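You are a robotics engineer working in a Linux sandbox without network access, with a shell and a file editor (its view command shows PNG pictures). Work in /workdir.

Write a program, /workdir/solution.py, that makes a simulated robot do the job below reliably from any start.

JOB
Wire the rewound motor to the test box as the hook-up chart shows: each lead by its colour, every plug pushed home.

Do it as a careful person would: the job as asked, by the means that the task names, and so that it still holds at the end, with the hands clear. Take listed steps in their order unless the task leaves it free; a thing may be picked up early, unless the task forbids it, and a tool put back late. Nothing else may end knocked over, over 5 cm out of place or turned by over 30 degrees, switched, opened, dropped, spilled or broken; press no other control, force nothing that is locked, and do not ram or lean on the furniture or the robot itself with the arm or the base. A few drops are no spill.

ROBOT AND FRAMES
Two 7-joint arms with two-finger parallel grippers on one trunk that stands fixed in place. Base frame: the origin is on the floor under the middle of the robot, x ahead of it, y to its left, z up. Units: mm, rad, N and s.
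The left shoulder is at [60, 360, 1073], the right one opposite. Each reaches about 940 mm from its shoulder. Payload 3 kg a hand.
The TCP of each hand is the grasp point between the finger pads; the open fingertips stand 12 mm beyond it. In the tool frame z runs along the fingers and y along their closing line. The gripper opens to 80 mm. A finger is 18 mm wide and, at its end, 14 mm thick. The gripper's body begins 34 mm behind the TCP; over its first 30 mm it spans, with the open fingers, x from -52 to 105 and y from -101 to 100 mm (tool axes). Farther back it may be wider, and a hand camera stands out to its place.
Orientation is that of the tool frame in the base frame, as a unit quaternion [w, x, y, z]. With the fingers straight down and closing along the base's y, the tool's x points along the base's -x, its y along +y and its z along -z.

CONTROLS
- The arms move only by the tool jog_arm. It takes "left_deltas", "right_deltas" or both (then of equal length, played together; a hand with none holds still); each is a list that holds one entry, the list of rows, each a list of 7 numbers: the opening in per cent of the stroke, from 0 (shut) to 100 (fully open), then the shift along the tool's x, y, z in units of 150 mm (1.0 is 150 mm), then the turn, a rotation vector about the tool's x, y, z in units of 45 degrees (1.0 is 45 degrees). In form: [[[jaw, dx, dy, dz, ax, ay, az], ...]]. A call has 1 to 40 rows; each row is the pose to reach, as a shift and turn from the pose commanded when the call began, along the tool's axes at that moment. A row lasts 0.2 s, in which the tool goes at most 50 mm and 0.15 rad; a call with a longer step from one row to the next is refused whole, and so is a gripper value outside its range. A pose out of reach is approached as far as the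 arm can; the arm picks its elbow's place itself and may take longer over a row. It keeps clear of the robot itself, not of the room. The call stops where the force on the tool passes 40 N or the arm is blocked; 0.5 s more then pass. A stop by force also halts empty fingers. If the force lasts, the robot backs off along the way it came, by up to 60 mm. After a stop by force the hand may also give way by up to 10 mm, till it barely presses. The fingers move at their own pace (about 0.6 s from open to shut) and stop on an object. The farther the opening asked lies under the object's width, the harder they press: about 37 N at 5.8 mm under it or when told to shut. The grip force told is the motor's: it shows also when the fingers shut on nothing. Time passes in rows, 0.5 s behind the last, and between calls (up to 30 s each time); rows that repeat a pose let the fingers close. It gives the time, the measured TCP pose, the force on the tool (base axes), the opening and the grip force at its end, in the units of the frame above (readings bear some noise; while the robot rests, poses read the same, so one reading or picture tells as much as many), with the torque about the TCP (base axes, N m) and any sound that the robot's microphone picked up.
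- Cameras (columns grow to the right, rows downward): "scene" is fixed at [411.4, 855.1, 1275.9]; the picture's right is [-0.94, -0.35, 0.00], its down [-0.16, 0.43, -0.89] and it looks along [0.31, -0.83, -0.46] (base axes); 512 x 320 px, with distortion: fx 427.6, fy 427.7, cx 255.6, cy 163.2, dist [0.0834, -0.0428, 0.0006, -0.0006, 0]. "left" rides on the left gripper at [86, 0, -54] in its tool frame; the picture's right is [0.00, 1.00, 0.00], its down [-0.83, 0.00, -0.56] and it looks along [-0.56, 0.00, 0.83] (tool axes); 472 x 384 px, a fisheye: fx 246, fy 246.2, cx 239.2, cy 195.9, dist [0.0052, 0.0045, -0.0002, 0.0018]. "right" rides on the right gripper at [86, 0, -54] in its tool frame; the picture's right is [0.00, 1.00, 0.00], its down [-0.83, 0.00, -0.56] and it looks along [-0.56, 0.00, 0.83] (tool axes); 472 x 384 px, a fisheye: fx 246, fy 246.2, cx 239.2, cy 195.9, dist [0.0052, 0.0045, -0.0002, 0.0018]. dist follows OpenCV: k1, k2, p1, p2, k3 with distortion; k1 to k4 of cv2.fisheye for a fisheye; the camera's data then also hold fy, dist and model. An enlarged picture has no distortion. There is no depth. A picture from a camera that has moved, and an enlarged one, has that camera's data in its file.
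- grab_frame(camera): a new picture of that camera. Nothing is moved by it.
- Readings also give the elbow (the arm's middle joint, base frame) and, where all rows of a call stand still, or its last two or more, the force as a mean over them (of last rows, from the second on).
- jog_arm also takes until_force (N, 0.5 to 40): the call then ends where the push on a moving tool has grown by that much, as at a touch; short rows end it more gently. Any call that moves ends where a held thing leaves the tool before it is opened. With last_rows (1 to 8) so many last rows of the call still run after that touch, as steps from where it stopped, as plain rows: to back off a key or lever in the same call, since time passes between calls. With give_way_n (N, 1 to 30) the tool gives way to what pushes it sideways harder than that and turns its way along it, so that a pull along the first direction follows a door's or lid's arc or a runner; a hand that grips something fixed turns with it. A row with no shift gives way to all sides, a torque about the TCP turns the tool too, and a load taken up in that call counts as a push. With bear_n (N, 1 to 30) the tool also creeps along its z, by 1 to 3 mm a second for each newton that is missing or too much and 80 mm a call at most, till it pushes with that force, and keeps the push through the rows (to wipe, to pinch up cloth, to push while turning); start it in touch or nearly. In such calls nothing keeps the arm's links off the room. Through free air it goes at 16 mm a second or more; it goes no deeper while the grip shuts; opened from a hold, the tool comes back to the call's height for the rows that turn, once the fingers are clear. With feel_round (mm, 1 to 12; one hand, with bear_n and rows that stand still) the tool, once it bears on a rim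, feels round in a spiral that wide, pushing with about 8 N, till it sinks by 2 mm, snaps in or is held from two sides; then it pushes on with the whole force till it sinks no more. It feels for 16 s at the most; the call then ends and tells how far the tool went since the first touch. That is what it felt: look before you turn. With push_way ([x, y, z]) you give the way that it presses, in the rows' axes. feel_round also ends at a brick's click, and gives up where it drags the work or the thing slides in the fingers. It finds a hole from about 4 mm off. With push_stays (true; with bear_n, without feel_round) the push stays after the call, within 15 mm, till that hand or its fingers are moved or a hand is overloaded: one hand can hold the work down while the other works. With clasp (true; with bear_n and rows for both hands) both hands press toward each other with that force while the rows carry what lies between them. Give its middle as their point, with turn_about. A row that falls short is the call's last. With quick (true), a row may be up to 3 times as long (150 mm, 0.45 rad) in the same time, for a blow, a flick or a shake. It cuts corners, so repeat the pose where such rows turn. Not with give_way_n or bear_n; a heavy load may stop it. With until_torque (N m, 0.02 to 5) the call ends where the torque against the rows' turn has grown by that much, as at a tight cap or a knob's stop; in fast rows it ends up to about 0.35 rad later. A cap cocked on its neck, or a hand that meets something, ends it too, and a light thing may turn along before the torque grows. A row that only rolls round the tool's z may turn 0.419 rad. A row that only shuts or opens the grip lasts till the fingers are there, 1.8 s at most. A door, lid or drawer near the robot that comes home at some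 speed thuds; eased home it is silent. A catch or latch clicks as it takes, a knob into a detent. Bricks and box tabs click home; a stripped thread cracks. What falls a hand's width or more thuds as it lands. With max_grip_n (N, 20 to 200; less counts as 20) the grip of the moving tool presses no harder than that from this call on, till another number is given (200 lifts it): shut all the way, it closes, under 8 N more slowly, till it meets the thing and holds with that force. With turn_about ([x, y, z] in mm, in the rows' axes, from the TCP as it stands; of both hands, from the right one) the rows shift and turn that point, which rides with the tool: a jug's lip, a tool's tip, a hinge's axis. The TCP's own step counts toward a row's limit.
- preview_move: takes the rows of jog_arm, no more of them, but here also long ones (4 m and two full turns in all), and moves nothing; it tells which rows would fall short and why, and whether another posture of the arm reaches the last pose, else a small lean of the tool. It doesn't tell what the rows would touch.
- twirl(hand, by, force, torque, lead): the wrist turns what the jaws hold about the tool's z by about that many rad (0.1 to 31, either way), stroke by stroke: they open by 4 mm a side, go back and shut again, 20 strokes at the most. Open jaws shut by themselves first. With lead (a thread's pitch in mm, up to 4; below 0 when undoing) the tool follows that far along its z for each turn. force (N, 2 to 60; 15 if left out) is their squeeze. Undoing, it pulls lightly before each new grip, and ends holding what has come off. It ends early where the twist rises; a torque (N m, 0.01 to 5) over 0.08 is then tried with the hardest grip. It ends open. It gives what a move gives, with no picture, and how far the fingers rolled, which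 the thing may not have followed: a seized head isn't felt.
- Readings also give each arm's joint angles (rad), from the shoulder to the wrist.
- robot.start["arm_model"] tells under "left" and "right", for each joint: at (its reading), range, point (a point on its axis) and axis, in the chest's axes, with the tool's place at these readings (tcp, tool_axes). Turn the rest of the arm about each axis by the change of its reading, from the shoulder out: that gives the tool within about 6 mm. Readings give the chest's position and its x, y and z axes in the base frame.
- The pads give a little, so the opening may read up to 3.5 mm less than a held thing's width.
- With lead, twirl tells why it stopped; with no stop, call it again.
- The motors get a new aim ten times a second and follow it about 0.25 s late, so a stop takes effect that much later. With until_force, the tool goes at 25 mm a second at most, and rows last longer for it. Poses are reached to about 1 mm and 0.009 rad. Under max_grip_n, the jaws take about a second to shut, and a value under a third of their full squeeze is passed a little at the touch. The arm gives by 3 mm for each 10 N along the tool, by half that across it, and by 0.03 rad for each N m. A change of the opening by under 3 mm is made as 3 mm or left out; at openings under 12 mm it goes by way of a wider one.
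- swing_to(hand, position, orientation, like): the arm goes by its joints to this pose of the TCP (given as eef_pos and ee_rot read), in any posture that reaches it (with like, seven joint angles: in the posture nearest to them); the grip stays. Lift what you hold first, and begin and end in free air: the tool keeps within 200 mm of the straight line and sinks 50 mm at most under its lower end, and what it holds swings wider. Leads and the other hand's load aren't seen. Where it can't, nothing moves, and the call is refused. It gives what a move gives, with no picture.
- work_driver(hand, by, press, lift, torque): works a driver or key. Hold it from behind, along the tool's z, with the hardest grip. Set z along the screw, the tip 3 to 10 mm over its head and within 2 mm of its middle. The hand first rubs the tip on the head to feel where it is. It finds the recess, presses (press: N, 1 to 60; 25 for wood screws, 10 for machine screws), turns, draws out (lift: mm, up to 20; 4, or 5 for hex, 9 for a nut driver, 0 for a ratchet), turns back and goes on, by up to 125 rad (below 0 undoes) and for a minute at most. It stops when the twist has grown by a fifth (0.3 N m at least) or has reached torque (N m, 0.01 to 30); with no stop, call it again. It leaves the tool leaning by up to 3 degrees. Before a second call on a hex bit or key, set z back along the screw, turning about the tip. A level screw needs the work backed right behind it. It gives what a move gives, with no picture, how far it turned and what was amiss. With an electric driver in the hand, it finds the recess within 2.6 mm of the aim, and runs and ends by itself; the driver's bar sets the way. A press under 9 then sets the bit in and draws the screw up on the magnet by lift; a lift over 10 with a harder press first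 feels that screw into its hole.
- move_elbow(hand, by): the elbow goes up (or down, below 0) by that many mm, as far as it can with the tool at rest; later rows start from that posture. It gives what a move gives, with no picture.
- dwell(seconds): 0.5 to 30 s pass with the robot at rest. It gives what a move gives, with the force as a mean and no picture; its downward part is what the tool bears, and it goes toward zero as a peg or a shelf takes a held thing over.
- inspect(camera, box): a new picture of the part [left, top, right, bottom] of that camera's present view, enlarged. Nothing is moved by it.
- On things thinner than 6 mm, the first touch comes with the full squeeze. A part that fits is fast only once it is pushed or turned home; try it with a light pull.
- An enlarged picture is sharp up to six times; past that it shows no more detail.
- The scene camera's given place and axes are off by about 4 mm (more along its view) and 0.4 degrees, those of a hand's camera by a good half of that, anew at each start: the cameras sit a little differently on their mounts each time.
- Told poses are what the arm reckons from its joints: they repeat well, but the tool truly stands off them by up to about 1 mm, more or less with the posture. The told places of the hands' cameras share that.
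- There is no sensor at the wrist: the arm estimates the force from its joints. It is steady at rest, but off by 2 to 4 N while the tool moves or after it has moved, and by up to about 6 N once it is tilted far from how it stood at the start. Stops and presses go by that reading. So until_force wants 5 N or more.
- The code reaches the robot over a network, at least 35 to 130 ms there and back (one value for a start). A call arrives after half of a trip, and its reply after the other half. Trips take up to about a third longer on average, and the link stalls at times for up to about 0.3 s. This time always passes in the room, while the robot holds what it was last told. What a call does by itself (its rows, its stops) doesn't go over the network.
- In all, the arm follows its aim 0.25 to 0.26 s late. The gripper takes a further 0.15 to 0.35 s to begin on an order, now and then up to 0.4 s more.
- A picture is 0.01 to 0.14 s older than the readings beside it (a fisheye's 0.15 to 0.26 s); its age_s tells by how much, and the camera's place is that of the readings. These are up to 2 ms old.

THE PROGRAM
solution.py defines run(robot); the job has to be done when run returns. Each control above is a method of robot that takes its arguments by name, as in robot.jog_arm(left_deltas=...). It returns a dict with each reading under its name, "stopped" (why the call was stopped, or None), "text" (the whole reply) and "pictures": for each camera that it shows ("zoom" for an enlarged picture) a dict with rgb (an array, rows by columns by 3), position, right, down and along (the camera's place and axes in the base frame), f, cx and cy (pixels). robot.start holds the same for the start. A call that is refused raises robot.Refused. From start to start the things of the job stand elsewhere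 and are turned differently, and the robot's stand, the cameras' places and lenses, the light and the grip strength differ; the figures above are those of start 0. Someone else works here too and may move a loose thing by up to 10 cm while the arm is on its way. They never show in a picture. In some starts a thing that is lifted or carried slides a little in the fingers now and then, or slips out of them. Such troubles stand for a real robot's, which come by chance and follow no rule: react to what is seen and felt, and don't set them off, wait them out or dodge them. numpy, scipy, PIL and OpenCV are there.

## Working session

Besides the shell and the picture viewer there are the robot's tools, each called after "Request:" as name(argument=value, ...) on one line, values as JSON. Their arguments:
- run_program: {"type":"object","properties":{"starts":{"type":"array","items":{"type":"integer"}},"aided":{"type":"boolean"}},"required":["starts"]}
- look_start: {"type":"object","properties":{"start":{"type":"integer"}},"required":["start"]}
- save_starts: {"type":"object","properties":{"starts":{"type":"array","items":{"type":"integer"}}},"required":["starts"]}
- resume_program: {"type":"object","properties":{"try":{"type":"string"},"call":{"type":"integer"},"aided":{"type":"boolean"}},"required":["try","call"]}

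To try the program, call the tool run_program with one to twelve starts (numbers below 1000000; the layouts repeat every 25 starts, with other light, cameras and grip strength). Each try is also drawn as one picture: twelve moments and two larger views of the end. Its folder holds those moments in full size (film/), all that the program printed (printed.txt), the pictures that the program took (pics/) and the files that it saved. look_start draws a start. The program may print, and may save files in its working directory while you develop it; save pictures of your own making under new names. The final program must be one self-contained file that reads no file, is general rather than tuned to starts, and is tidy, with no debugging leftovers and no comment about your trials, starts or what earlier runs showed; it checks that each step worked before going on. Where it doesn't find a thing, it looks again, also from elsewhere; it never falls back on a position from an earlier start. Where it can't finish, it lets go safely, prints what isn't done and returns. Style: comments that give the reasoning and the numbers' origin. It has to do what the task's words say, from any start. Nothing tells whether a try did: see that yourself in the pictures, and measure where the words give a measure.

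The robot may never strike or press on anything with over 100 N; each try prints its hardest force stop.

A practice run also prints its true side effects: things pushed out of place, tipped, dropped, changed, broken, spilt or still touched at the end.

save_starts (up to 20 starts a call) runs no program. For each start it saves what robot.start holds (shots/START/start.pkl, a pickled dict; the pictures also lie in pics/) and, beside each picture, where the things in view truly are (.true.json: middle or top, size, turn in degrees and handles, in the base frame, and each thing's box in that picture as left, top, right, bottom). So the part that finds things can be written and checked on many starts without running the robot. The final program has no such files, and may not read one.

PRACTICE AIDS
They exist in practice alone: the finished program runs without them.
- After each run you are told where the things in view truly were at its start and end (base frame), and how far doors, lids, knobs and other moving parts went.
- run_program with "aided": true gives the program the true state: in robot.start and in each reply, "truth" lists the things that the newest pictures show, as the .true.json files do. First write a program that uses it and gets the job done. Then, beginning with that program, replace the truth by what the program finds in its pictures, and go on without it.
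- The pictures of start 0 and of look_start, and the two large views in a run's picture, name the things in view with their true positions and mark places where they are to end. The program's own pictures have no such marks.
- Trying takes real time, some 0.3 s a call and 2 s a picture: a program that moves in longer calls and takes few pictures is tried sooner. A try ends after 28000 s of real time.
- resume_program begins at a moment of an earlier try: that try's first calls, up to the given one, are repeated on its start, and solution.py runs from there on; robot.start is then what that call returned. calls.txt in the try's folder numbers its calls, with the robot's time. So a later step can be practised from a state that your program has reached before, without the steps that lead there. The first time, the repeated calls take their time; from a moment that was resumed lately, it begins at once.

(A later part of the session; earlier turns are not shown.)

```bash
cd /workdir/dev && cat src/b_arm.py src/f_grips.py; cat build.py
```

```text
# ---------------------------------------------------------------- the arms

LOOP_HEIGHT = 170.0     # above the table: the cable of a lead that is plugged in stands no higher
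TAUT_HEIGHT = 240.0     # by this height it is taut, if it hangs on a finger


class Trouble(Exception):
    """A step did not work; the job looks afresh and goes on from what it sees."""


class Lost(Trouble):
    """A lead was sought all over the table in vain; the others are seen to before it is sought again."""


class Kinematics:
    """Forward and inverse kinematics of one arm, from the model that the robot gives."""

    def __init__(self, start, side):
        model, chest = start["arm_model"][side], np.array(start["chest position"])
        self.zero, self.limits = np.array(model["at"]), np.array(model["range"])
        self.points, self.axes = np.array(model["point"]) + chest, unit(model["axis"])
        self.tcp, self.R = np.array(model["tcp"]) + chest, np.array(model["tool_axes"]).T
        self.shoulder = self.points[1]
        self.cross = [np.cross(np.eye(3), a) for a in self.axes]

    def forward(self, q):
        """TCP, tool frame, and each joint's point and axis, for a list of postures."""
        R, t = np.tile(np.eye(3), (len(q), 1, 1)), np.zeros((len(q), 3))
        points, axes = [], []
        for i, K in enumerate(self.cross):
            points.append(R @ self.points[i] + t)
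            axes.append(R @ self.axes[i])
            a = (q[:, i] - self.zero[i])[:, None, None]
            R = R @ (np.eye(3) + np.sin(a) * K + (1 - np.cos(a)) * (K @ K))
            t = points[-1] - R @ self.points[i]
        return R @ self.tcp + t, R @ self.R, np.stack(points, 1), np.stack(axes, 1)

    def inverse(self, p, R, seeds, rounds=50):
        """Damped least squares from each seed; gives the postures and which of them get there."""
        q = np.array(seeds, float)
        for _ in range(rounds):
            at, Rt, points, axes = self.forward(q)
            miss = np.hstack([(p - at) / 300, rotvec(R @ Rt.transpose(0, 2, 1))])       # 300 mm weigh as much as 1 rad
            Jt = np.concatenate([np.cross(axes, at[:, None] - points) / 300, axes], 2)
            step = (Jt @ np.linalg.solve(Jt.transpose(0, 2, 1) @ Jt + 2e-3 * np.eye(6), miss[..., None]))[..., 0]
            step *= np.minimum(1, 0.4 / (np.abs(step).max(1, keepdims=True) + 1e-9))
            q = np.clip(q + step, self.limits[:, 0] + 0.06, self.limits[:, 1] - 0.06)
        return q, norm(miss) < 1e-3


class Hand:
    """One arm with its gripper and camera."""

    def __init__(self, robot, side):
        self.robot, self.side = robot, side
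        self.sign = 1 if side == "left" else -1
        self.kin = Kinematics(robot.start, side)
        self.heard = ""
        self.read(robot.start)
        self.last_grip = self.q         # a posture that is known to work, for the way back
        # Rows count from the commanded pose. The measured one scatters round it by 0.5 mm,
        # too much for a pin's hole, so the commanded pose is kept here.
        self.aim, self.aim_R, self.jaw = self.p, self.R, min(self.width, 80.0)
        self.bench = None

    def read(self, reply):
        w, x, y, z = reply[self.side + "_ee_rot"]
        self.p, self.R = np.array(reply[self.side + "_eef_pos"]), Rotation.from_quat([x, y, z, w]).as_matrix()
        self.q = np.array(reply[self.side + "_joint angles"])
        self.force = np.array(reply[self.side + "_force"])
        self.width = reply[self.side + "_grip_width"]
        self.stopped = reply["stopped"]
        self.listen(reply)
        self.time = reply["time_s"]  #DBG
        if self.stopped:  #DBG
            log("   stopped", self.side, self.p, self.stopped, self.force)  #DBG

    def listen(self, reply):
        """A plug snaps as it goes home and pops as it comes out."""
        self.heard += "".join(line for line in reply["text"].splitlines() if line.startswith("heard"))
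        for line in reply["text"].split("\n"):  #DBG
            if line.startswith("heard"): log("   ", line)  #DBG

    def rows(self, poses, jaw=None, pressing=False, **options):
        """One jog_arm call through poses (TCP, frame) given in the base frame."""
        if jaw is not None:
            self.jaw = jaw
        # A row's units: per cent of the 80 mm stroke, 150 mm, 45 degrees.
        rows = [[self.jaw / 0.8, *(self.aim_R.T @ (p - self.aim) / 150), *(rotvec(self.aim_R.T @ R) / (np.pi / 4))]
                for p, R in poses]
        self.read(self.robot.jog_arm(**{self.side + "_deltas": [np.array(rows).tolist()]}, **options))
        self.aim, self.aim_R = poses[-1]
        # Poses are reached to 1 mm and 0.009 rad; an arm that is farther off has fallen short, or is yielding to a push.
        astray = norm(self.p - self.aim) > 1.5 or norm(rotvec(self.R.T @ self.aim_R)) > 0.015
        if self.stopped or (astray and not pressing):
            self.aim, self.aim_R = self.p, self.R

    def line(self, p=None, R=None, step=30.0, hold=0, **options):
        """A straight move in rows of `step` mm and 0.12 rad at most (50 and 0.15 are allowed); tells if it ran to its end."""
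        p = self.aim if p is None else np.asarray(p, float)
        R = self.aim_R if R is None else R
        p0, R0, w = self.aim, self.aim_R, rotvec(self.aim_R.T @ R)
        n = int(max(1, np.ceil(norm(p - p0) / step), np.ceil(norm(w) / 0.12)))
        poses = [(p0 + (p - p0) * s, R0 @ Rotation.from_rotvec(w * s).as_matrix()) for s in np.arange(1, n + 1) / n]
        poses += poses[-1:] * hold
        for i in range(0, len(poses), 40):
            self.rows(poses[i:i + 40], **options)
            if self.stopped:
                return False
        return True

    def grip(self, jaw):
        """Opens or shuts the fingers to `jaw` mm; the call lasts till they are there."""
        self.line(jaw=jaw, hold=2, pressing=True)
        self.last_grip = self.q

    def holds(self):
        return self.jaw == 0 and self.width > 1

    def swing(self, p, R, q):
        """A move by the joints, to the posture nearest to q; tells if the robot found a way."""
        x, y, z, w = Rotation.from_matrix(R).as_quat().tolist()
        try:
            self.read(self.robot.swing_to(hand=self.side, position=p.tolist(), orientation=[w, x, y, z], like=q.tolist()))
        except self.robot.Refused as refusal:  #DBG
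            log("   swing refused", refusal, p, q, self.q)  #DBG
            return False  #DBG
        except self.robot.Refused:
            return False
        self.aim, self.aim_R = self.p, self.R
        if self.stopped:
            if "force" in self.stopped:
                self.slacken()
            raise Trouble(f"the {self.side} arm was stopped on its way")
        return True

    def posture(self, p, R, spare=10, roll=np.inf):
        """Easy joint angles for a pose, with `spare` mm of reach left and the last joint under `roll`; or None."""
        out = p - self.kin.shoulder
        if norm(out) > 945:         # the arm reaches about 940 mm
            return None
        # Both arms count their first joint inward. The elbow may swing aside, the wrist may be flipped.
        inward = -self.sign * np.arctan2(out[1], out[0])
        seeds = [(inward + swivel, 0.7, -swivel, 1.5, flip, 0.8, last) for last in (-3, -1.4, 0, 1.6)
                 for flip, swivel in ((0, 0), (0.7, 0.8), (-0.7, -0.8), (-1.1, 0.3), (-2.1, 0.4), (2.1, -0.4))]
        q, ok = self.kin.inverse(p + spare * unit(out), R, [self.q, self.last_grip, *seeds])
        q, ok = self.kin.inverse(p, R, q[ok], 12) if ok.any() else (q, ok)
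        if not ok.any():
            return None
        q = q[ok]
        joints = self.kin.forward(q)[2]
        links = np.stack([joints[:, 3], (joints[:, 3] + joints[:, 5]) / 2, joints[:, 5], joints[:, 6]], 1)
        # 55 mm is the forearm's half thickness, and a little more.
        free = (self.bench.clearance(links).min(1) > 55) & (links[..., 2].min(1) > self.bench.table + 55) & (q[:, 6] < roll)
        cost = 0.25 * norm(q - self.q) + self.strain(q)
        return q[free][cost[free].argmin()] if free.any() else None

    def strain(self, q):
        """How awkward postures are: the elbow swung aside, the wrist twisted, a joint near its stop."""
        room = np.minimum(q - self.kin.limits[:, 0], self.kin.limits[:, 1] - q).min(-1)
        return np.abs(q[..., 2]) + 0.8 * np.abs(q[..., 4]) + 2 * ramp(room, 0.25, 0)

    def slacken(self, twist=0):
        """Follows what pulls at the hand: a loop of cable that has lodged behind a pad springs out once it is slack."""
        self.line(self.aim + 60 * unit(level(self.force)) - 15 * Z, turn(Z, twist) @ self.aim_R, step=5, until_force=12)

    def rise(self, height):
        """Lifts the TCP to a height; gently while a cable may lie over the hand, or a held lead may catch on one."""
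        for twist in (0, 40, -80, 40):
            # From 380 mm up, a held lead hangs clear of the table and the boxes.
            gentle = min(height, self.bench.table + (TAUT_HEIGHT if self.jaw else 380)) - self.aim[2]
            if gentle < 3 or self.line(self.aim + gentle * Z, step=5, until_force=12):
                if height < self.aim[2] + 3 or self.line(level(self.aim) + height * Z):
                    return
            if "left the tool" in self.stopped:
                raise Trouble("the plug has slipped out of the fingers")
            self.slacken(twist)
        raise Trouble(f"the {self.side} hand is caught")

    def travel(self, p, R, over, roll=np.inf):
        """Goes up till the hand is `over` mm above the table, across, and down to the pose."""
        def lifted(point, R):
            drop = (np.vstack(hand_parts(self.jaw)) @ R[2]).min()
            return level(point) + Z * max(point[2], self.bench.table + over - drop)

        # Open fingers may carry a loop along; that is to show in the gentle rise, and not in a fast swing.
        self.rise(max(lifted(self.aim, self.aim_R)[2], self.bench.table + TAUT_HEIGHT * (self.jaw > 0)))
        for end in np.linspace(lifted(p, R), p, 4):
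            goal = self.posture(end, R, 0, roll)
            if goal is not None:
                break
        else:
            raise Trouble("no posture reaches the place")
        # Left to itself the arm runs into its joints' stops in a large turn, and one long swing
        # strays too far. So the joints' way is cut into pieces, each put back on the straight line;
        # nearer to the robot where the fingers point at it, or the wrist would meet the chart.
        start, first = self.p, self.q
        n = int(np.ceil(np.abs(goal - first).max() / 0.9))
        for s in np.arange(1, n) / n:
            q = first[None] + s * (goal - first)
            between = self.kin.forward(q)[1][0]
            at = lifted(start + s * (end - start), between) + 200 * min(between[0, 2], 0) * X
            q = self.kin.inverse(at, between, q)[0]
            at, between = self.kin.forward(q)[:2]
            self.swing(at[0], between[0], q[0])
        if not self.swing(end, R, goal) and np.abs(goal - self.q).max() < 1.2:
            self.line(end, R)
        there = norm(self.p - end) < 8 and norm(rotvec(self.R.T @ R)) < 0.15
        if there and norm(end - p) > 1:
            self.line(p, R)
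        if not there or self.stopped or norm(self.p - p) > 8:
            raise Trouble(f"the {self.side} hand did not get there")

    def look(self, box=None):
        """A picture from the hand's camera, or an enlarged one of the part `box` of it."""
        if box is None:
            reply = self.robot.grab_frame(camera=self.side)
        else:
            reply = self.robot.inspect(camera=self.side, box=[int(v) for v in box])
        self.listen(reply)
        view = View(reply["pictures"][self.side if box is None else "zoom"], self.p, self.R, self.width)
        view.bench = self.bench
        Hand.count = getattr(Hand, "count", 0) + 1  #DBG
        log("   picture", Hand.count, self.side, "t", self.time)  #DBG
        pickle.dump(dict(pic=view.pic, p=self.p, R=self.R, width=self.width, side=self.side, bench=self.bench and (self.bench.origin, self.bench.R, self.bench.plugged)), open(f"v{Hand.count:03d}.pkl", "wb"))  #DBG
        return view

    def zoom(self, points, margin):
        """An enlarged picture of points in the room."""
        return self.look(box_round((np.reshape(points, (-1, 3)) - self.p) @ self.R, margin))


def box_round(points, margin):
    """The smallest square of a hand's picture that holds the points (tool frame), plus `margin` pixels."""
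    c = (points - CAMERA) @ CAMERA_AXES.T
    uv = unit(c[:, :2]) * np.arctan2(norm(c[:, :2]), c[:, 2])[:, None] * 246 + (239, 196)       # the lens, roughly
    half = np.clip(np.ptp(uv, axis=0).max() / 2 + margin, 39, 150)      # sharp up to six times
    middle = np.clip((uv.max(0) + uv.min(0)) / 2, half, np.array([472, 384]) - half)
    return *(middle - half), *(middle + half)


# ---------------------------------------------------------------- ways to hold a plug

DOWN = frame(-Z, -X)


class Grip:
    """A way to hold a plug: `angle` from the fingers' direction to the plug's, toward the camera."""

    def __init__(self, angle, reach, roll=np.inf, skew=0, play=14):
        self.angle, self.axis = angle, turn(Y, angle) @ Z
        self.reach = reach      # from the pin's tip to the TCP
        self.roll = roll        # the arm's last joint stays under this
        self.skew = skew        # a plug that lies askew between the fingers turns straight as they shut
        # The body is 12 mm thick and a finger 18 mm wide; `play` is the room left beside them.
        self.opening = (12 + 18 * abs(np.sin(np.radians(skew)))) / np.cos(np.radians(skew)) + play
        self.cost = abs(skew) / 25 + (14 - play) / 10

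    def variants(self, most):
        return [Grip(self.angle, self.reach, self.roll, skew, play) for skew in range(-most, most + 1, 15) for play in (14, 9)]

    def pose(self, plug, floor):
        """Where the hand takes the plug: as deep between the pads as the floor under the fingertips allows."""
        axes = frame(turn(Z, self.skew) @ plug.axis, Z)
        R, up = axes @ frame(self.axis, -Z).T, axes[:, 0]
        p = plug.at(self.reach) + 3 * up
        sunk = floor + 1.0 - hand_points(p, R, self.opening)[:2 * len(FINGER), 2].min()
        return p + up * max(sunk, 0) / up[2], R

    def __repr__(self):  #DBG
        return f"<grip {self.angle} skew {self.skew} open {self.opening:.0f}>"  #DBG


# A plug that lies on the table can't be taken in line with the fingers; at 44 degrees the counterweight clears
# the table by 9 mm. Over the motor's box the hand then leans by as much, toward the robot and away from the chart.
LEANING = Grip(44, 41.0)
STEEP_ANGLE = 33        # the lean at which the camera clears the test box when the plug is home
# For the test box the hand lies level. From the upper end of the last joint's range,
# the way there would wind the cable round the hand.
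SQUARE = Grip(-90, 38.5, roll=0.3)
# For a plug that is only to be laid elsewhere, and for a cable.
ANY_GRIPS = [grip for angle in (90, 65, 115, 45, 135) for sign in (-1, 1) for grip in Grip(sign * angle, 33.0).variants(45)]
CABLE_GRIPS = [Grip(angle, BODY_MIDDLE, skew=skew, play=9) for angle in (90, 65, 45) for skew in range(-30, 31, 15)]


def upright(axis, lean):
    """The tool frame in which a plug along `axis` (tool frame) points down, the hand leaning toward `lean`."""
    return frame(-Z, -lean) @ frame(axis, Z).T


def hand_points(p, R, opening):
    return p + np.vstack(hand_parts(opening)) @ R.T


def fits(bench, p, R, opening, margin, skip=None):
    """Whether the hand has room there; only its fingers may come down to the table."""
    points, n = hand_points(p, R, opening), 2 * len(FINGER)
    room = bench.clearance(points, skip)
    return room[n:].min() > margin and room[:n].min() > 0 and points[n:, 2].min() > bench.table + 4


def on_body(hand):
    """Whether the fingers are shut on a plug's body: 12 mm, less what the pads give."""
    return 9.5 < hand.width < 12.4
import sys, glob, re
final = '--final' in sys.argv
parts = [a for a in sys.argv[1:] if not a.startswith('--')]
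files = sorted(glob.glob('/workdir/dev/src/[a-y]_*.py')) + ['/workdir/dev/' + (parts[0] if parts else 'src/z_run.py')]
text = ''.join(open(f).read() for f in files)
open('/workdir/dev/lib.py', 'w').write(text)
if final:
    text = ''.join(l for l in text.splitlines(True) if not l.rstrip().endswith('#DBG'))
    text = re.sub(r'\n{4,}', '\n\n\n', text)
open('/workdir/solution.py', 'w').write(text)
compile(text, 'solution.py', 'exec')
print(len(text.splitlines()), 'lines')
```

```bash
cd /workdir/dev && cp -r src src_v10 && python3 build.py && grep -n "def grid" -A8 src/*.py && cat lg2.sh lg3.sh && cat e22.py
```

```text
1837 lines
src/a_geo.py:213:def grid(x0, x1, y0, y1, z, step):
src/a_geo.py-214-    """Points of a horizontal plane, indexed [x, y]."""
src/a_geo.py-215-    gx, gy = np.meshgrid(np.arange(x0, x1, step), np.arange(y0, y1, step), indexing="ij")
src/a_geo.py-216-    return np.stack([gx, gy, np.full(gx.shape, float(z))], -1)
src/a_geo.py-217-
src/a_geo.py-218-
src/a_geo.py-219-def log(*a):  #DBG
src/a_geo.py-220-    print(*[round(x, 2) if isinstance(x, (float, np.floating)) else x for x in a], flush=True)  #DBG
#!/bin/bash
# events only: lg2.sh run_dir_prefix [from] [to]
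f=$(ls -d /workdir/runs/$1*/ | head -1)printed.txt
python3 - $f <<'P' | cut -c1-${W:-150} | sed -n "${2:-1},${3:-400}p"
import sys,re
n=0; out=[]; miss=0; press=0; socks=[]; lastpress=''
for l in open(sys.argv[1]):
    l=re.sub(r' +',' ',l.strip()).replace('[ ','[').replace(' ]',']'); l=re.sub(r' dip -?0 ',' ',l)
    w=l.split(' ')[0]
    if w=='picture': n=int(l.split()[1]); continue
    if w in('prior','survey','grid','touch','held','close','trailed','gripped','steepen') or l.startswith('heard: snap'): continue
    if w=='stopped':
        if 'changed by as much' in l: continue
        l=re.sub(r'stopped in row.*hand\): ','',l)
    if w=='socket': socks.append(l.split()[-1]); continue
    if w=='hole': hole=l; continue
    if w=='miss': miss+=1; continue
    if w=='poke': continue
    if w=='press': press+=1; lastpress=l.split()[1]; continue
    if w=='DATA':
        l=f"IN {l.split()[1]} clear {','.join(socks)} misses {miss} press {lastpress} err {l[l.index('touch')+6:]} reach {hole.split()[-1]}"; miss=press=0; socks=[]
    if w=='search': l=re.sub(r'^search (\w+) \[.*?\] ',r's ',l); l=re.sub(r'<\w+ ','<',l); l=re.sub(r'\.\d*( |\])(?=[-\d ]|$)',r'\1',l)
    if w in('pick','rest','ready','move'): l=re.sub(r'(\d)\.\d*( |\])',r'\1\2',l)
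    if w=='With' and (miss or socks): l+=f' (misses {miss}, clear {socks})'; miss=0; socks=[]
    if w=='=====': print(); print(f'[{n}]',l[6:],end=' | ')
    elif w in('With','check','DONE','stopped','heard:','swing','lay','Traceback'): print(f'\n    [{n}] !',l,end=' ')
    elif w in('IN',): print(f'\n    [{n}]',l,end='')
    else: print(l,end=' | ')
print()
P
sed 's/(right hand): the force on the tool//; s/(left hand): the force on the tool//; s/the commanded pose.*got//; s/(the readings.*one//; s/  */ /g' $(ls -d /workdir/runs/$1*/ | head -1)printed.txt | awk '/picture/{n=$2;next} /miss/{m++;next} /socket \[/{s=s" "$NF;next} /prior|press|changed by|steepen|trailed|rest <|search|=====|gripped/{next} {if(m)printf "(%d misses) ",m; if(s!="")printf "(clear%s) ",s; m=0;s=""; print n":"$0}' | sed 's/tip moved.*reach/reach/; s/ dip -\?0 / /' | cut -c1-130 | grep -v "held \[ \?-\?[01]\.[0-9]* -\?0\.[0-9]* -\?[01]\.[0-9]* -\?0\."


def run(robot):
    job = Job(robot)
    hand = job.right
    b = job.bench = job.left.bench = hand.bench = Bench(np.array([694.14, -3.05, 758.2]), 0.038)
    b.plugged[:] = [[0,0,1,1,0,0],[0,1,1,1,1,0]]
    b.chart[b.map[..., 0] > 900] = 0
    b.chart[np.abs(b.map[..., 1]) > 200] = 999
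    job.columns = dict(red=(0,1), blue=(1,5), yellow=(2,3), black=(3,2), green=(4,0), white=(5,4))
    class P: home = True
    for c in COLOURS:
        for row in (0, 1): job.pluggings[c, row] = P, None
    job.last_seen["white"] = np.array([690., -220, 724])
    real, done = Plugging.push_home, []
    def fake(self):
        if len(done) >= 4: return real(self)
        done.append(1)
        self.see_plug(2.8); self.locate_hole(1); self.find_hole(); self.lift_out()
        job.misses.clear()
        raise Trouble("FAKE")
    Plugging.push_home = fake
    job.work_on("white", True)
    job.park(job.right)
    job.check()
```

Request:
run_program(starts=[186,209,176,179])

```text
start 186: the program ran to its end; ended at 1341 s after 720 calls; force stops 0; side effects: none; picture: runs/065_start186/film.png
truly, at the start (base frame, mm): red test lead middle [658.0, 232.0, 723.0]; red plug middle [616.0, 132.0, 726.0], turned -8.0 degrees; red plug middle [658.0, 131.0, 726.0], turned 145.0 degrees; blue test lead middle [608.0, -467.0, 723.0]; blue plug middle [616.0, -362.0, 726.0], turned 152.0 degrees; blue plug middle [658.0, -374.0, 726.0], turned 96.0 degrees; yellow test lead middle [735.0, 208.0, 722.0]; yellow plug middle [709.0, 106.0, 726.0], turned 4.0 degrees; yellow plug middle [753.0, 105.0, 726.0], turned 168.0 degrees; black test lead middle [731.0, -425.0, 723.0]; black plug middle [719.0, -320.0, 726.0], turned 164.0 degrees; black plug middle [763.0, -325.0, 726.0], turned 3.0 degrees; green test lead middle [752.0, 281.0, 724.0]; green plug middle [741.0, 174.0, 726.0], turned 2.0 degrees; green plug middle [790.0, 184.0, 726.0], turned 10.0 degrees; white test lead middle [876.0, -411.0, 723.0]
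truly, at the end (base frame, mm): red test lead middle [797.0, 12.0, 813.0]; red plug middle [697.0, 1.0, 772.0], turned 116.0 degrees; red plug middle [812.0, -40.0, 772.0], turned 153.0 degrees; blue test lead middle [775.0, -111.0, 836.0]; blue plug middle [812.0, -200.0, 772.0], turned 10.0 degrees; blue plug middle [697.0, -40.0, 772.0], turned -82.0 degrees; yellow test lead middle [771.0, -57.0, 795.0]; yellow plug middle [812.0, -120.0, 772.0], turned -136.0 degrees; yellow plug middle [697.0, -80.0, 772.0], turned -124.0 degrees; black test lead middle [774.0, -125.0, 837.0]; black plug middle [812.0, -80.0, 772.0], turned 9.0 degrees; black plug middle [697.0, -120.0, 772.0], turned -169.0 degrees; green test lead middle [757.0, -56.0, 813.0]; green plug middle [812.0, 0.0, 772.0], turned 168.0 degrees; green plug middle [697.0, -160.0, 772.0], turned -49.0 degrees; white test lead middle [765.0, -192.0, 858.0]
12  0.05 -0.01  0.  ] q 2.79 tip [-46.29   2.35   3.2 ]
   hole touch [-0.89  0.06 -2.39] tip moved [0.15 0.06 0.23] tilt [ 0.  0. -1.] reach 45.3
   poke 0.0 0 [ 0.58  0.09 -4.76] [0.3 0.  3.6]
   steepen 0
   press 14 0 [  0.59   0.14 -11.42] [ 2.2  1.  11.5] 11.2
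   press 18 0 [  0.23   0.04 -13.3 ] [-0.1  2.  13.1] 11.2
    heard: snap
   press 20 1 [ -0.1   -0.06 -16.28] [-1.6  0.2 20. ] 11.2
   press 22 2 [ -0.97   0.14 -17.17] [-3.7  0.2 18.9] 11.2
   DATA right 0 sized [ -1.86   0.2  -19.56] touch [ -0.97   0.14 -17.17] leap 4.86
===== red 0 True
   picture 131 left t 1240.1
   picture 132 left t 1241.8
search red [784.45 101.98 724.8 ] [<red [783.8 101.9 724.8] yaw 136 dip -0 s 0.93>]
   pick left <red [783.8 101.9 724.8] yaw 136 dip -0 s 0.93> <grip -90 skew 0 open 26>
   picture 133 left t 1253.7
   close <red [786.1 104.3 724.8] yaw 136 dip -0 s 0.96>
   picture 134 left t 1256.2
   close <red [785.9 104.  724.8] yaw 135 dip -0 s 0.94>
   gripped 11.2 z -0.2 [ 0.15  1.31  0.37  0.89 -0.43  1.   -3.43]
   prior [-39.38   0.     7.28] [-1. -0. -0.]
   picture 135 left t 1274.3
   picture 136 left t 1277.5
   picture 137 left t 1279.3
   held [0.57 1.56 2.01 2.   0.54 0.  ] q 3.21 tip [-39.93  -1.85   3.99]
   picture 138 left t 1283.2
   socket [ 5.89 -0.83  5.24] clear 0.74
   stopped left [688.3  -3.9 799.8] stopped in row 16 (left hand): the force on the tool changed by as much as was asked; the commanded pose now lies on the row's line, as far along as the tool got [ 1.8 -0.2  3.4]
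   picture 139 left t 1288.3
   held [-4.11 -0.    2.43  0.15  0.46 -0.  ] q 2.68 tip [-35.73  -2.04   1.6 ]
   hole touch [0.03 0.   0.08] tip moved [ 2.52 -0.25  4.12] tilt [ 0.   -0.01 -1.  ] reach 41.0
   poke 0.0 0 [ 0.83 -0.28 -4.57] [0.2 2.1 4.7]
   steepen 0
   press 14 0 [  0.52  -0.17 -10.85] [ 0.3  3.8 11.7] 11.2
   press 18 0 [  0.58  -0.18 -11.35] [ 1.6  1.8 17.7] 11.2
   press 20 1 [ -0.48  -0.07 -13.54] [-1.8  3.7 14.4] 11.2
    heard: snap
   press 22 2 [ -0.33  -0.03 -16.14] [-4.   3.7 16.7] 11.2
   press 24 3 [ -0.98  -0.08 -18.1 ] [-5.4  3.8 22.3] 11.2
   DATA left 0 sized [ -0.95  -0.07 -18.02] touch [ -0.98  -0.08 -18.1 ] leap 4.79
   picture 140 left t 1333.3
   picture 141 left t 1334.9
check [-0.24 -0.23 -0.16  0.13  0.15  0.15 -0.28 -0.47 -0.14 -0.4  -0.19 -0.23] [-0.22 -0.25 -0.24  0.08 -0.02  0.16 -0.42 -0.52 -0.14 -0.48 -0.11 -0.24] [0, 0]
All twelve plugs have snapped home.
DONE 12 [[1, 1, 1, 1, 1, 1], [1, 1, 1, 1, 1, 1]] 1339.8 1340.7

start 209: the program ran to its end; ended at 1592 s after 828 calls; force stops 0; side effects: none; picture: runs/065_start209/film.png
truly, at the start (base frame, mm): red test lead middle [693.0, 185.0, 722.0]; red plug middle [622.0, 106.0, 726.0], turned 2.0 degrees; red plug middle [661.0, 85.0, 726.0], turned 123.0 degrees; blue test lead middle [666.0, -407.0, 723.0]; blue plug middle [617.0, -314.0, 726.0], turned -175.0 degrees; blue plug middle [659.0, -302.0, 726.0], turned 127.0 degrees; yellow test lead middle [759.0, 246.0, 724.0]; yellow plug middle [732.0, 144.0, 726.0], turned -15.0 degrees; yellow plug middle [775.0, 141.0, 726.0], turned 1.0 degrees; black test lead middle [749.0, -403.0, 723.0]; black plug middle [734.0, -299.0, 726.0], turned 165.0 degrees; black plug middle [778.0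, -302.0, 726.0], turned 5.0 degrees; green test lead middle [827.0, 213.0, 722.0]; green plug middle [828.0, 107.0, 726.0], turned 20.0 degrees; green plug middle [871.0, 118.0, 726.0], turned -178.0 degrees; white test lead middle [824.0, -411.0, 723.0]
truly, at the end (base frame, mm): red test lead middle [787.0, 4.0, 789.0]; red plug middle [812.0, -40.0, 772.0], turned 152.0 degrees; red plug middle [697.0, 0.0, 772.0], turned -43.0 degrees; blue test lead middle [776.0, -110.0, 829.0]; blue plug middle [812.0, -200.0, 772.0], turned 10.0 degrees; blue plug middle [697.0, -40.0, 772.0], turned -81.0 degrees; yellow test lead middle [804.0, -74.0, 810.0]; yellow plug middle [697.0, -80.0, 772.0], turned 180.0 degrees; yellow plug middle [812.0, -120.0, 772.0], turned -172.0 degrees; black test lead middle [792.0, -134.0, 818.0]; black plug middle [812.0, -80.0, 772.0], turned 22.0 degrees; black plug middle [697.0, -120.0, 772.0], turned 179.0 degrees; green test lead middle [773.0, -83.0, 831.0]; green plug middle [812.0, 0.0, 772.0], turned 151.0 degrees; green plug middle [697.0, -160.0, 772.0], turned -100.0 degrees; white test lead middle [780.0, -208.0, 844.0]
14 0 [ -0.1   -0.26 -10.25] [-1.5  2.  10.8] 11.2
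   press 18 0 [ -0.13  -0.22 -11.91] [-1.3  2.4 18.5] 11.2
   press 20 1 [ -0.31  -0.38 -14.54] [-3.7  1.8 13.6] 11.2
    heard: snap
   press 22 2 [ -1.33  -0.22 -16.51] [-6.3  0.8 18.7] 11.2
   press 24 3 [ -1.73  -0.12 -18.9 ] [-4.5  1.4 23. ] 11.2
   DATA right 0 sized [ -2.34  -0.1  -20.34] touch [ -1.73  -0.12 -18.9 ] leap 4.6
===== red 0 True
   picture 160 left t 1491.2
   picture 161 left t 1493.0
search red [732.78 106.83 724.7 ] [<red [733.8 105.2 724.7] yaw 136 dip -0 s 0.93>]
   pick left <red [733.8 105.2 724.7] yaw 136 dip -0 s 0.93> <grip -90 skew 0 open 26>
   picture 162 left t 1505.6
   close <red [728.6 100.  724.7] yaw 135 dip -0 s 0.96>
   picture 163 left t 1508.4
   close <red [729.2 100.6 724.7] yaw 135 dip -0 s 0.95>
   stopped left [733.8  95.2 732.7] stopped in row 8 (left hand): the force on the tool changed by as much as was asked; the commanded pose now lies on the row's line, as far along as the tool got [-1.8 -1.8  2.3]
   gripped 11.6 z 0.5 [ 0.11  1.08  0.35  1.34 -0.43  0.8  -3.34]
   prior [-38.11  -0.     8.  ] [-1.  0.  0.]
   picture 164 left t 1527.7
   picture 165 left t 1529.5
   picture 166 left t 1531.7
   held [ 1.65 -2.99  0.02  1.35 -0.09  0.  ] q 4.02 tip [-39.75   3.06   7.18]
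   picture 167 left t 1535.0
   socket [-2.32  4.25  2.56] clear 0.65
   stopped left [687.9  -5.5 797.9] stopped in row 15 (left hand): the force on the tool changed by as much as was asked; the commanded pose now lies on the row's line, as far along as the tool got [0.7 0.9 0. ]
   picture 168 left t 1540.5
   held [ 0.09 -0.11 -0.08 -0.11 -0.19  0.  ] q 2.67 tip [-39.84   3.29   7.32]
   hole touch [-1.36  0.13 -3.  ] tip moved [-0.14  0.23 -0.09] tilt [-0.  0. -1.] reach 39.2
   poke 0.0 0 [-0.36 -0.3  -4.05] [-1.4  2.8  2.7]
   steepen 0
   press 14 0 [ -0.38   0.05 -10.82] [ 0.3 -1.  11.4] 11.4
   press 18 0 [ -0.39  -0.15 -11.89] [ 0.5 -1.1 14.6] 11.4
    heard: snap
   press 20 1 [ -0.39   0.16 -15.58] [-3.4  4.1 11.8] 11.4
   press 22 2 [ -1.73  -0.14 -16.51] [-3.2  1.7 22.3] 11.4
   DATA left 0 sized [ -3.09  -0.01 -19.51] touch [ -1.73  -0.14 -16.51] leap 4.77
   picture 169 right t 1585.1
   picture 170 right t 1586.9
check [ 0.12  0.2   0.1   0.14 -0.09  0.22 -0.19 -0.44 -0.18 -0.45  0.15 -0.17] [-0.08 -0.17 -0.21  0.17 -0.09  0.14 -0.24 -0.37  0.03 -0.41  0.08 -0.17] [0, 0]
All twelve plugs have snapped home.
DONE 12 [[1, 1, 1, 1, 1, 1], [1, 1, 1, 1, 1, 1]] 1588.7 1591.9

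start 176: the program ran to its end; ended at 1331 s after 722 calls; force stops 1, the hardest at 41 N; side effects: none; picture: runs/065_start176/film.png
truly, at the start (base frame, mm): red test lead middle [592.0, 137.0, 722.0]; red plug middle [612.0, 34.0, 726.0], turned -164.0 degrees; red plug middle [653.0, 51.0, 726.0], turned -170.0 degrees; blue test lead middle [665.0, -480.0, 723.0]; blue plug middle [631.0, -381.0, 726.0], turned 176.0 degrees; blue plug middle [675.0, -376.0, 726.0], turned 118.0 degrees; yellow test lead middle [758.0, 171.0, 722.0]; yellow plug middle [713.0, 76.0, 726.0], turned -9.0 degrees; yellow plug middle [756.0, 66.0, 726.0], turned 159.0 degrees; black test lead middle [749.0, -466.0, 723.0]; black plug middle [737.0, -361.0, 726.0], turned 164.0 degrees; black plug middle [780.0, -366.0, 726.0], turned 4.0 degrees; green test lead middle [869.0, 185.0, 722.0]; green plug middle [813.0, 96.0, 726.0], turned -14.0 degrees; green plug middle [854.0, 81.0, 726.0], turned 154.0 degrees; white test lead middle [814.0, -511.0, 723.0]
truly, at the end (base frame, mm): red test lead middle [787.0, -46.0, 788.0]; red plug middle [812.0, -90.0, 772.0], turned 156.0 degrees; red plug middle [697.0, -50.0, 772.0], turned -54.0 degrees; blue test lead middle [777.0, -158.0, 822.0]; blue plug middle [812.0, -250.0, 772.0], turned 19.0 degrees; blue plug middle [697.0, -90.0, 772.0], turned -81.0 degrees; yellow test lead middle [770.0, -108.0, 793.0]; yellow plug middle [812.0, -170.0, 772.0], turned -147.0 degrees; yellow plug middle [697.0, -130.0, 772.0], turned -120.0 degrees; black test lead middle [751.0, -115.0, 811.0]; black plug middle [812.0, -130.0, 772.0], turned 10.0 degrees; black plug middle [697.0, -170.0, 772.0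], turned -173.0 degrees; green test lead middle [755.0, -106.0, 811.0]; green plug middle [812.0, -50.0, 772.0], turned 158.0 degrees; green plug middle [697.0, -210.0, 772.0], turned -45.0 degrees; white test lead middle [768.0, -245.0, 857.0]
3 2.2]
   picture 131 right t 1189.6
   held [-0.01  0.21 -0.06  0.01  0.02  0.  ] q 2.96 tip [-41.49   1.45   9.1 ]
   hole touch [-0.8   0.03 -1.76] tip moved [-0.06 -0.22  0.01] tilt [ 0. -0. -1.] reach 40.8
   poke 0.0 0 [-0.19 -0.27 -4.43] [-2.6  1.2  2.6]
   steepen 0
   press 14 0 [ -0.24  -0.16 -11.64] [-5.9  2.9 10.4] 11.1
    heard: snap
   press 18 0 [ -0.49  -0.36 -15.25] [-3.8  2.5 14.3] 11.1
   press 20 1 [ -0.56  -0.4  -15.71] [-5.   2.8 21.5] 11.1
   DATA right 0 sized [ -1.36  -0.37 -17.48] touch [ -0.56  -0.4  -15.71] leap 6.95
===== red 0 True
   picture 132 left t 1229.7
   picture 133 left t 1231.3
search red [749.26  61.7  724.8 ] [<red [749.3  61.8 724.8] yaw 131 dip -0 s 0.91>]
   pick left <red [749.3  61.8 724.8] yaw 131 dip -0 s 0.91> <grip -90 skew 0 open 26>
   picture 134 left t 1243.9
   close <red [747.1  59.9 724.8] yaw 130 dip -0 s 0.95>
   picture 135 left t 1246.5
   close <red [747.6  60.4 724.8] yaw 131 dip -0 s 0.93>
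   gripped 11.1 z -0.2 [ 0.17  1.21  0.39  1.1  -0.47  0.92 -3.39]
   prior [-38.93  -0.     7.23] [-1. -0. -0.]
   picture 136 left t 1265.4
   picture 137 left t 1267.3
   picture 138 left t 1269.1
   held [5.71 0.25 1.01 1.55 0.63 0.  ] q 3.23 tip [-44.62  -0.63   5.22]
   picture 139 left t 1273.0
   socket [2.26 0.32 1.16] clear 0.62
   stopped left [689.8 -54.2 801.8] stopped in row 15 (left hand): the force on the tool changed by as much as was asked; the commanded pose now lies on the row's line, as far along as the tool got [2.2 0.7 0.9]
   picture 140 left t 1278.1
   held [ 0.12 -0.08 -0.03 -0.01 -0.11  0.  ] q 2.25 tip [-44.75  -0.48   5.25]
   hole touch [-1.07  0.01 -2.72] tip moved [-0.03  0.14 -0.12] tilt [-0.  0. -1.] reach 43.0
   poke 0.0 0 [ 0.22 -0.08 -4.4 ] [-0.9  0.6  6.6]
   steepen 0
   press 14 0 [ 0.04  0.19 -9.74] [ 0.6  1.6 10.1] 11.1
   press 18 0 [ -0.18   0.22 -11.02] [ 1.1  1.5 15.8] 11.1
   press 20 1 [ -0.68   0.19 -13.62] [ 0.5  1.1 15.9] 11.1
    heard: snap
   press 22 2 [ -0.68   0.12 -15.82] [-0.1  2.  18.4] 11.1
   press 24 3 [ -1.07   0.12 -15.99] [-0.   2.2 23.4] 11.1
   DATA left 0 sized [ -2.14   0.13 -18.71] touch [ -1.07   0.12 -15.99] leap 4.8
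   picture 141 right t 1325.2
   picture 142 right t 1326.8
check [-0.15 -0.16 -0.12  0.08 -0.04  0.18 -0.23 -0.16 -0.05 -0.48 -0.12 -0.17] [-0.17 -0.23 -0.22  0.14 -0.11  0.09 -0.29 -0.18 -0.16 -0.45 -0.04 -0.29] [0, 0]
All twelve plugs have snapped home.
DONE 12 [[1, 1, 1, 1, 1, 1], [1, 1, 1, 1, 1, 1]] 1328.4 1331.0

start 179: the program ran to its end; ended at 1278 s after 701 calls; force stops 0; side effects: none; picture: runs/065_start179/film.png
truly, at the start (base frame, mm): red test lead middle [677.0, 349.0, 724.0]; red plug middle [608.0, 272.0, 726.0], turned 154.0 degrees; red plug middle [646.0, 247.0, 726.0], turned 147.0 degrees; blue test lead middle [595.0, -289.0, 722.0]; blue plug middle [611.0, -185.0, 726.0], turned -21.0 degrees; blue plug middle [652.0, -201.0, 726.0], turned 103.0 degrees; yellow test lead middle [703.0, 346.0, 724.0]; yellow plug middle [719.0, 244.0, 726.0], turned 17.0 degrees; yellow plug middle [759.0, 255.0, 726.0], turned 23.0 degrees; black test lead middle [740.0, -337.0, 723.0]; black plug middle [703.0, -238.0, 726.0], turned 179.0 degrees; black plug middle [746.0, -232.0, 726.0], turned 17.0 degrees; green test lead middle [822.0, 326.0, 722.0]; green plug middle [812.0, 221.0, 726.0], turned 12.0 degrees; green plug middle [855.0, 226.0, 726.0], turned -180.0 degrees; white test lead middle [812.0, -381.0, 723.0]
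truly, at the end (base frame, mm): red test lead middle [796.0, 112.0, 825.0]; red plug middle [697.0, 100.0, 772.0], turned 127.0 degrees; red plug middle [812.0, 60.0, 772.0], turned 155.0 degrees; blue test lead middle [753.0, -44.0, 810.0]; blue plug middle [812.0, -100.0, 772.0], turned 19.0 degrees; blue plug middle [697.0, 60.0, 772.0], turned -135.0 degrees; yellow test lead middle [788.0, 39.0, 817.0]; yellow plug middle [812.0, -20.0, 772.0], turned 171.0 degrees; yellow plug middle [697.0, 20.0, 772.0], turned 9.0 degrees; black test lead middle [788.0, -35.0, 823.0]; black plug middle [812.0, 20.0, 772.0], turned 11.0 degrees; black plug middle [697.0, -20.0, 772.0], turned -169.0 degrees; green test lead middle [756.0, 44.0, 808.0]; green plug middle [812.0, 100.0, 772.0], turned 161.0 degrees; green plug middle [697.0, -60.0, 772.0], turned -49.0 degrees; white test lead middle [789.0, -118.0, 814.0]
.04  0.04  0.  ] q 3.5 tip [-40.21   1.11   4.08]
   hole touch [-0.84  0.02 -1.92] tip moved [ 0.03 -0.3   0.18] tilt [ 0. -0. -1.] reach 41.8
   poke 0.0 0 [ 0.21 -0.08 -4.28] [-0.9 -1.6  4.6]
   steepen 0
   press 14 0 [ -0.12  -0.35 -10.95] [ 0.  -2.3 11.5] 11.1
   press 18 0 [  0.16  -0.2  -11.92] [-1.2 -1.7 15.2] 11.1
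    heard: snap
   press 20 1 [ -0.13  -0.15 -15.63] [-3.2 -2.1 12.4] 11.1
   press 22 2 [ -0.91  -0.35 -17.89] [-4.1 -2.3 20.6] 11.4
   DATA right 0 sized [ -1.75  -0.33 -19.81] touch [ -0.91  -0.35 -17.89] leap 4.68
===== red 0 True
   picture 129 left t 1178.7
   picture 130 left t 1180.3
search red [774.22 216.46 724.3 ] [<red [774.5 215.7 724.3] yaw 130 dip -0 s 0.93>]
   pick left <red [774.5 215.7 724.3] yaw 130 dip -0 s 0.93> <grip -90 skew 0 open 26>
   picture 131 left t 1191.9
   close <red [773.8 215.2 724.3] yaw 130 dip -0 s 0.94>
   picture 132 left t 1194.4
   close <red [774.5 215.7 724.3] yaw 130 dip -0 s 0.96>
   gripped 11.2 z 0.5 [-0.34  1.32  0.85  1.22 -1.01  1.03 -3.4 ]
   prior [-38.81   0.     8.  ] [-1. -0.  0.]
   picture 133 left t 1212.4
   picture 134 left t 1214.0
   picture 135 left t 1215.8
   held [-0.71 -0.78 -0.31  1.5   0.22  0.  ] q 4.01 tip [-38.09   0.64   7.37]
   picture 136 left t 1219.0
   socket [-3.9   1.79  5.07] clear 0.6
   stopped left [688.   95.7 798.3] stopped in row 14 (left hand): the force on the tool changed by as much as was asked; the commanded pose now lies on the row's line, as far along as the tool got [ 2.6 -1.5  1.3]
   picture 137 left t 1223.9
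   held [-0.1  -0.17  0.27  0.05 -0.13  0.01] q 3.15 tip [-37.98   0.89   7.07]
   hole touch [-1.39  0.04 -2.87] tip moved [0.3  0.25 0.1 ] tilt [ 0.  0. -1.] reach 40.0
   poke 0.0 0 [-0.    0.24 -4.53] [ 1.1 -1.2  5.2]
   steepen 0
   press 14 0 [-0.11  0.25 -9.71] [ 1.7 -1.1 11. ] 11.2
   press 18 0 [ -0.13   0.06 -10.76] [ 2.4 -0.9 16.7] 11.2
   press 20 1 [ -1.03   0.26 -12.03] [ 3.2 -1.5 18.9] 11.1
    heard: snap
   press 22 2 [ -1.03  -0.02 -15.03] [-1.3 -0.6 15.3] 11.1
   press 24 3 [ -1.89   0.08 -17.29] [-1.  -0.2 21.7] 11.1
   DATA left 0 sized [ -3.28   0.12 -20.17] touch [ -1.89   0.08 -17.29] leap 4.28
   picture 138 right t 1270.8
   picture 139 right t 1272.6
check [-0.11 -0.18 -0.09  0.09 -0.05  0.17 -0.12 -0.3   0.06 -0.33  0.21 -0.14] [-0.14 -0.23 -0.16  0.1  -0.13  0.1  -0.23 -0.31  0.12 -0.39  0.17 -0.15] [0, 0]
All twelve plugs have snapped home.
DONE 12 [[1, 1, 1, 1, 1, 1], [1, 1, 1, 1, 1, 1]] 1274.2 1278.3
```

```bash
cd /workdir/dev; for s in 186 209 176 179; do echo "== $s"; W=200 ./lg2.sh 065_start$s | grep -E "!|sweep|draw|move" | cut -c1-260; done
```

```text
== 186
[20] yellow 1 False | s [<[707 108 724] yaw -89 s 0.88>, <[752 107 724] yaw -95 s 0.84>] | move to <yellow [694 -98 764] yaw -80 s 1.00> | pick left <yellow [707 108 724] yaw -89 s 0.88> <grip -90 ske
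[86] green 0 False | s [<[820 116 724] yaw 113 s 0.92>] | move to <green [717 199 724] yaw 116 s 1.00> | pick left <green [820 116 724] yaw 113 s 0.92> <grip -115 skew 0 open 26> | 
    [141] ! check [-0.24 -0.23 -0.16 0.13 0.15 0.15 -0.28 -0.47 -0.14 -0.4 -0.19 -0.23] [-0.22 -0.25 -0.24 0.08 -0.02 0.16 -0.42 -0.52 -0.14 -0.48 -0.11 -0.24] [0, 0] All twelve plugs have snapped hom
    [141] ! DONE 12 [[1, 1, 1, 1, 1, 1], [1, 1, 1, 1, 1, 1]] 1339.8 1340.7 
== 209
[30] yellow 1 False | s [<[734 150 724] yaw -96 s 0.92>, <[776 146 724] yaw -90 s 0.89>] | move to <yellow [690 -99 764] yaw -80 s 1.00> | pick left <yellow [776 146 724] yaw -90 s 0.89> <grip -90 ske
[43] yellow 0 False | s [<[800 104 724] yaw 121 s 0.87>] | move to <yellow [723 91 724] yaw 112 s 1.00> | pick left <yellow [800 104 724] yaw 121 s 0.87> <grip 90 skew 0 open 21> | 
    [47] ! With the yellow lead, something lies under the fingers beside the yellow plug. 
[47] yellow 0 False | s [<[800 104 724] yaw 121 s 0.89>] | move to <yellow [723 91 724] yaw 112 s 1.00> | pick left <yellow [800 104 724] yaw 121 s 0.89> <grip 115 skew 0 open 21> | 
    [51] ! With the yellow lead, something lies under the fingers beside the yellow plug. 
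[51] yellow 0 False | s [<[800 104 724] yaw 121 s 0.88>] | move to <yellow [723 91 724] yaw 112 s 1.00> | pick left <yellow [800 104 724] yaw 121 s 0.88> <grip -115 skew 0 open 21> | 
    [170] ! check [0.12 0.2 0.1 0.14 -0.09 0.22 -0.19 -0.44 -0.18 -0.45 0.15 -0.17] [-0.08 -0.17 -0.21 0.17 -0.09 0.14 -0.24 -0.37 0.03 -0.41 0.08 -0.17] [0, 0] All twelve plugs have snapped home. | 
    [170] ! DONE 12 [[1, 1, 1, 1, 1, 1], [1, 1, 1, 1, 1, 1]] 1588.7 1591.9 
== 176
    [2] ! stopped right [675.3 -148.5 772.5] the force on the tool passed its limit at 41 N (the readings are from after the stop); the commanded pose is now the measured one [-2.1 1.7 0.1] frames 12 
[20] yellow 1 False | s [<[717 80 724] yaw -103 s 0.88>, <[760 70 724] yaw -103 s 0.83>] | move to <yellow [693 -108 764] yaw -80 s 1.00> | pick left <yellow [717 80 724] yaw -103 s 0.88> <grip -90 sk
[87] green 0 False | s [<[794 73 724] yaw 121 s 0.93>] | move to <green [730 155 724] yaw 112 s 1.00> | pick left <green [794 73 724] yaw 121 s 0.93> <grip 115 skew 0 open 26> | 
    [142] ! check [-0.15 -0.16 -0.12 0.08 -0.04 0.18 -0.23 -0.16 -0.05 -0.48 -0.12 -0.17] [-0.17 -0.23 -0.22 0.14 -0.11 0.09 -0.29 -0.18 -0.16 -0.45 -0.04 -0.29] [0, 0] All twelve plugs have snapped h
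    [142] ! DONE 12 [[1, 1, 1, 1, 1, 1], [1, 1, 1, 1, 1, 1]] 1328.4 1331.0 
== 179
[80] green 0 False | s [<[804 233 724] yaw 109 s 0.90>] | move to <green [696 267 724] yaw 124 s 1.00> | pick left <green [804 233 724] yaw 109 s 0.90> <grip 90 skew 0 open 26> | 
[95] blue 0 False | s [<[814 -225 724] yaw -105 s 0.88>] | move to <blue [698 -288 724] yaw -120 s 1.00> | pick right <blue [814 -225 724] yaw -105 s 0.88> <grip -115 skew 0 open 26> | 
    [139] ! check [-0.11 -0.18 -0.09 0.09 -0.05 0.17 -0.12 -0.3 0.06 -0.33 0.21 -0.14] [-0.14 -0.23 -0.16 0.1 -0.13 0.1 -0.23 -0.31 0.12 -0.39 0.17 -0.15] [0, 0] All twelve plugs have snapped home. | 
    [139] ! DONE 12 [[1, 1, 1, 1, 1, 1], [1, 1, 1, 1, 1, 1]] 1274.2 1278.3 
```

```bash
cd /workdir/runs && head -12 065_start176/printed.txt | cut -c1-250; grep -h "^touch" 06*/printed.txt 05*/printed.txt | sed 's/\[//; s/\]//' | awk '{print $2, $NF, $2-$NF}' | sort -k3 -n | awk '{printf "%s ", $3}'
```

```text
   picture 1 right t 3.7
grid 0.96 0.95 0.99 0.22
   picture 2 right t 3.7
   stopped right [ 675.3 -148.5  772.5] stopped in row 1 (right hand): the force on the tool passed its limit at 41 N (the readings are from after the stop); the commanded pose is now the measured one [-2.1  1.7  0.1]
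   stopped right [ 675.1 -149.6  772.4] stopped in row 3 (right hand): the force on the tool changed by as much as was asked; the commanded pose now lies on the row's line, as far along as the tool got [-1.6  1.7 -0.3]
touch 758.8 seen [ 697.89 -148.8   755.42]
   picture 3 left t 19.0
   picture 4 left t 22.1
   picture 5 left t 23.7
frames 12 2.39
chart [0 2 4 1 3 5] [0 1 2 3 4 5] [1 5 3 2 0 4] 0.89 0.68 0.3 [np.float64(0.98), np.float64(0.97)]
The chart asks for red from test socket 1 to motor socket 2; yellow from test socket 3 to motor socket 4; green from test socket 5 to motor socket 1; blue from test socket 2 to motor socket 6; black from test socket 4 to motor socket 3; white from te
-6.28 -5.02 -4.78 -4.48 -4.4 -4.37 -3.5 -2.4 -2.12 -1.98 -1.78 -1.71 -1.68 -1.52 -0.95 0.65 0.95 3.38 
```

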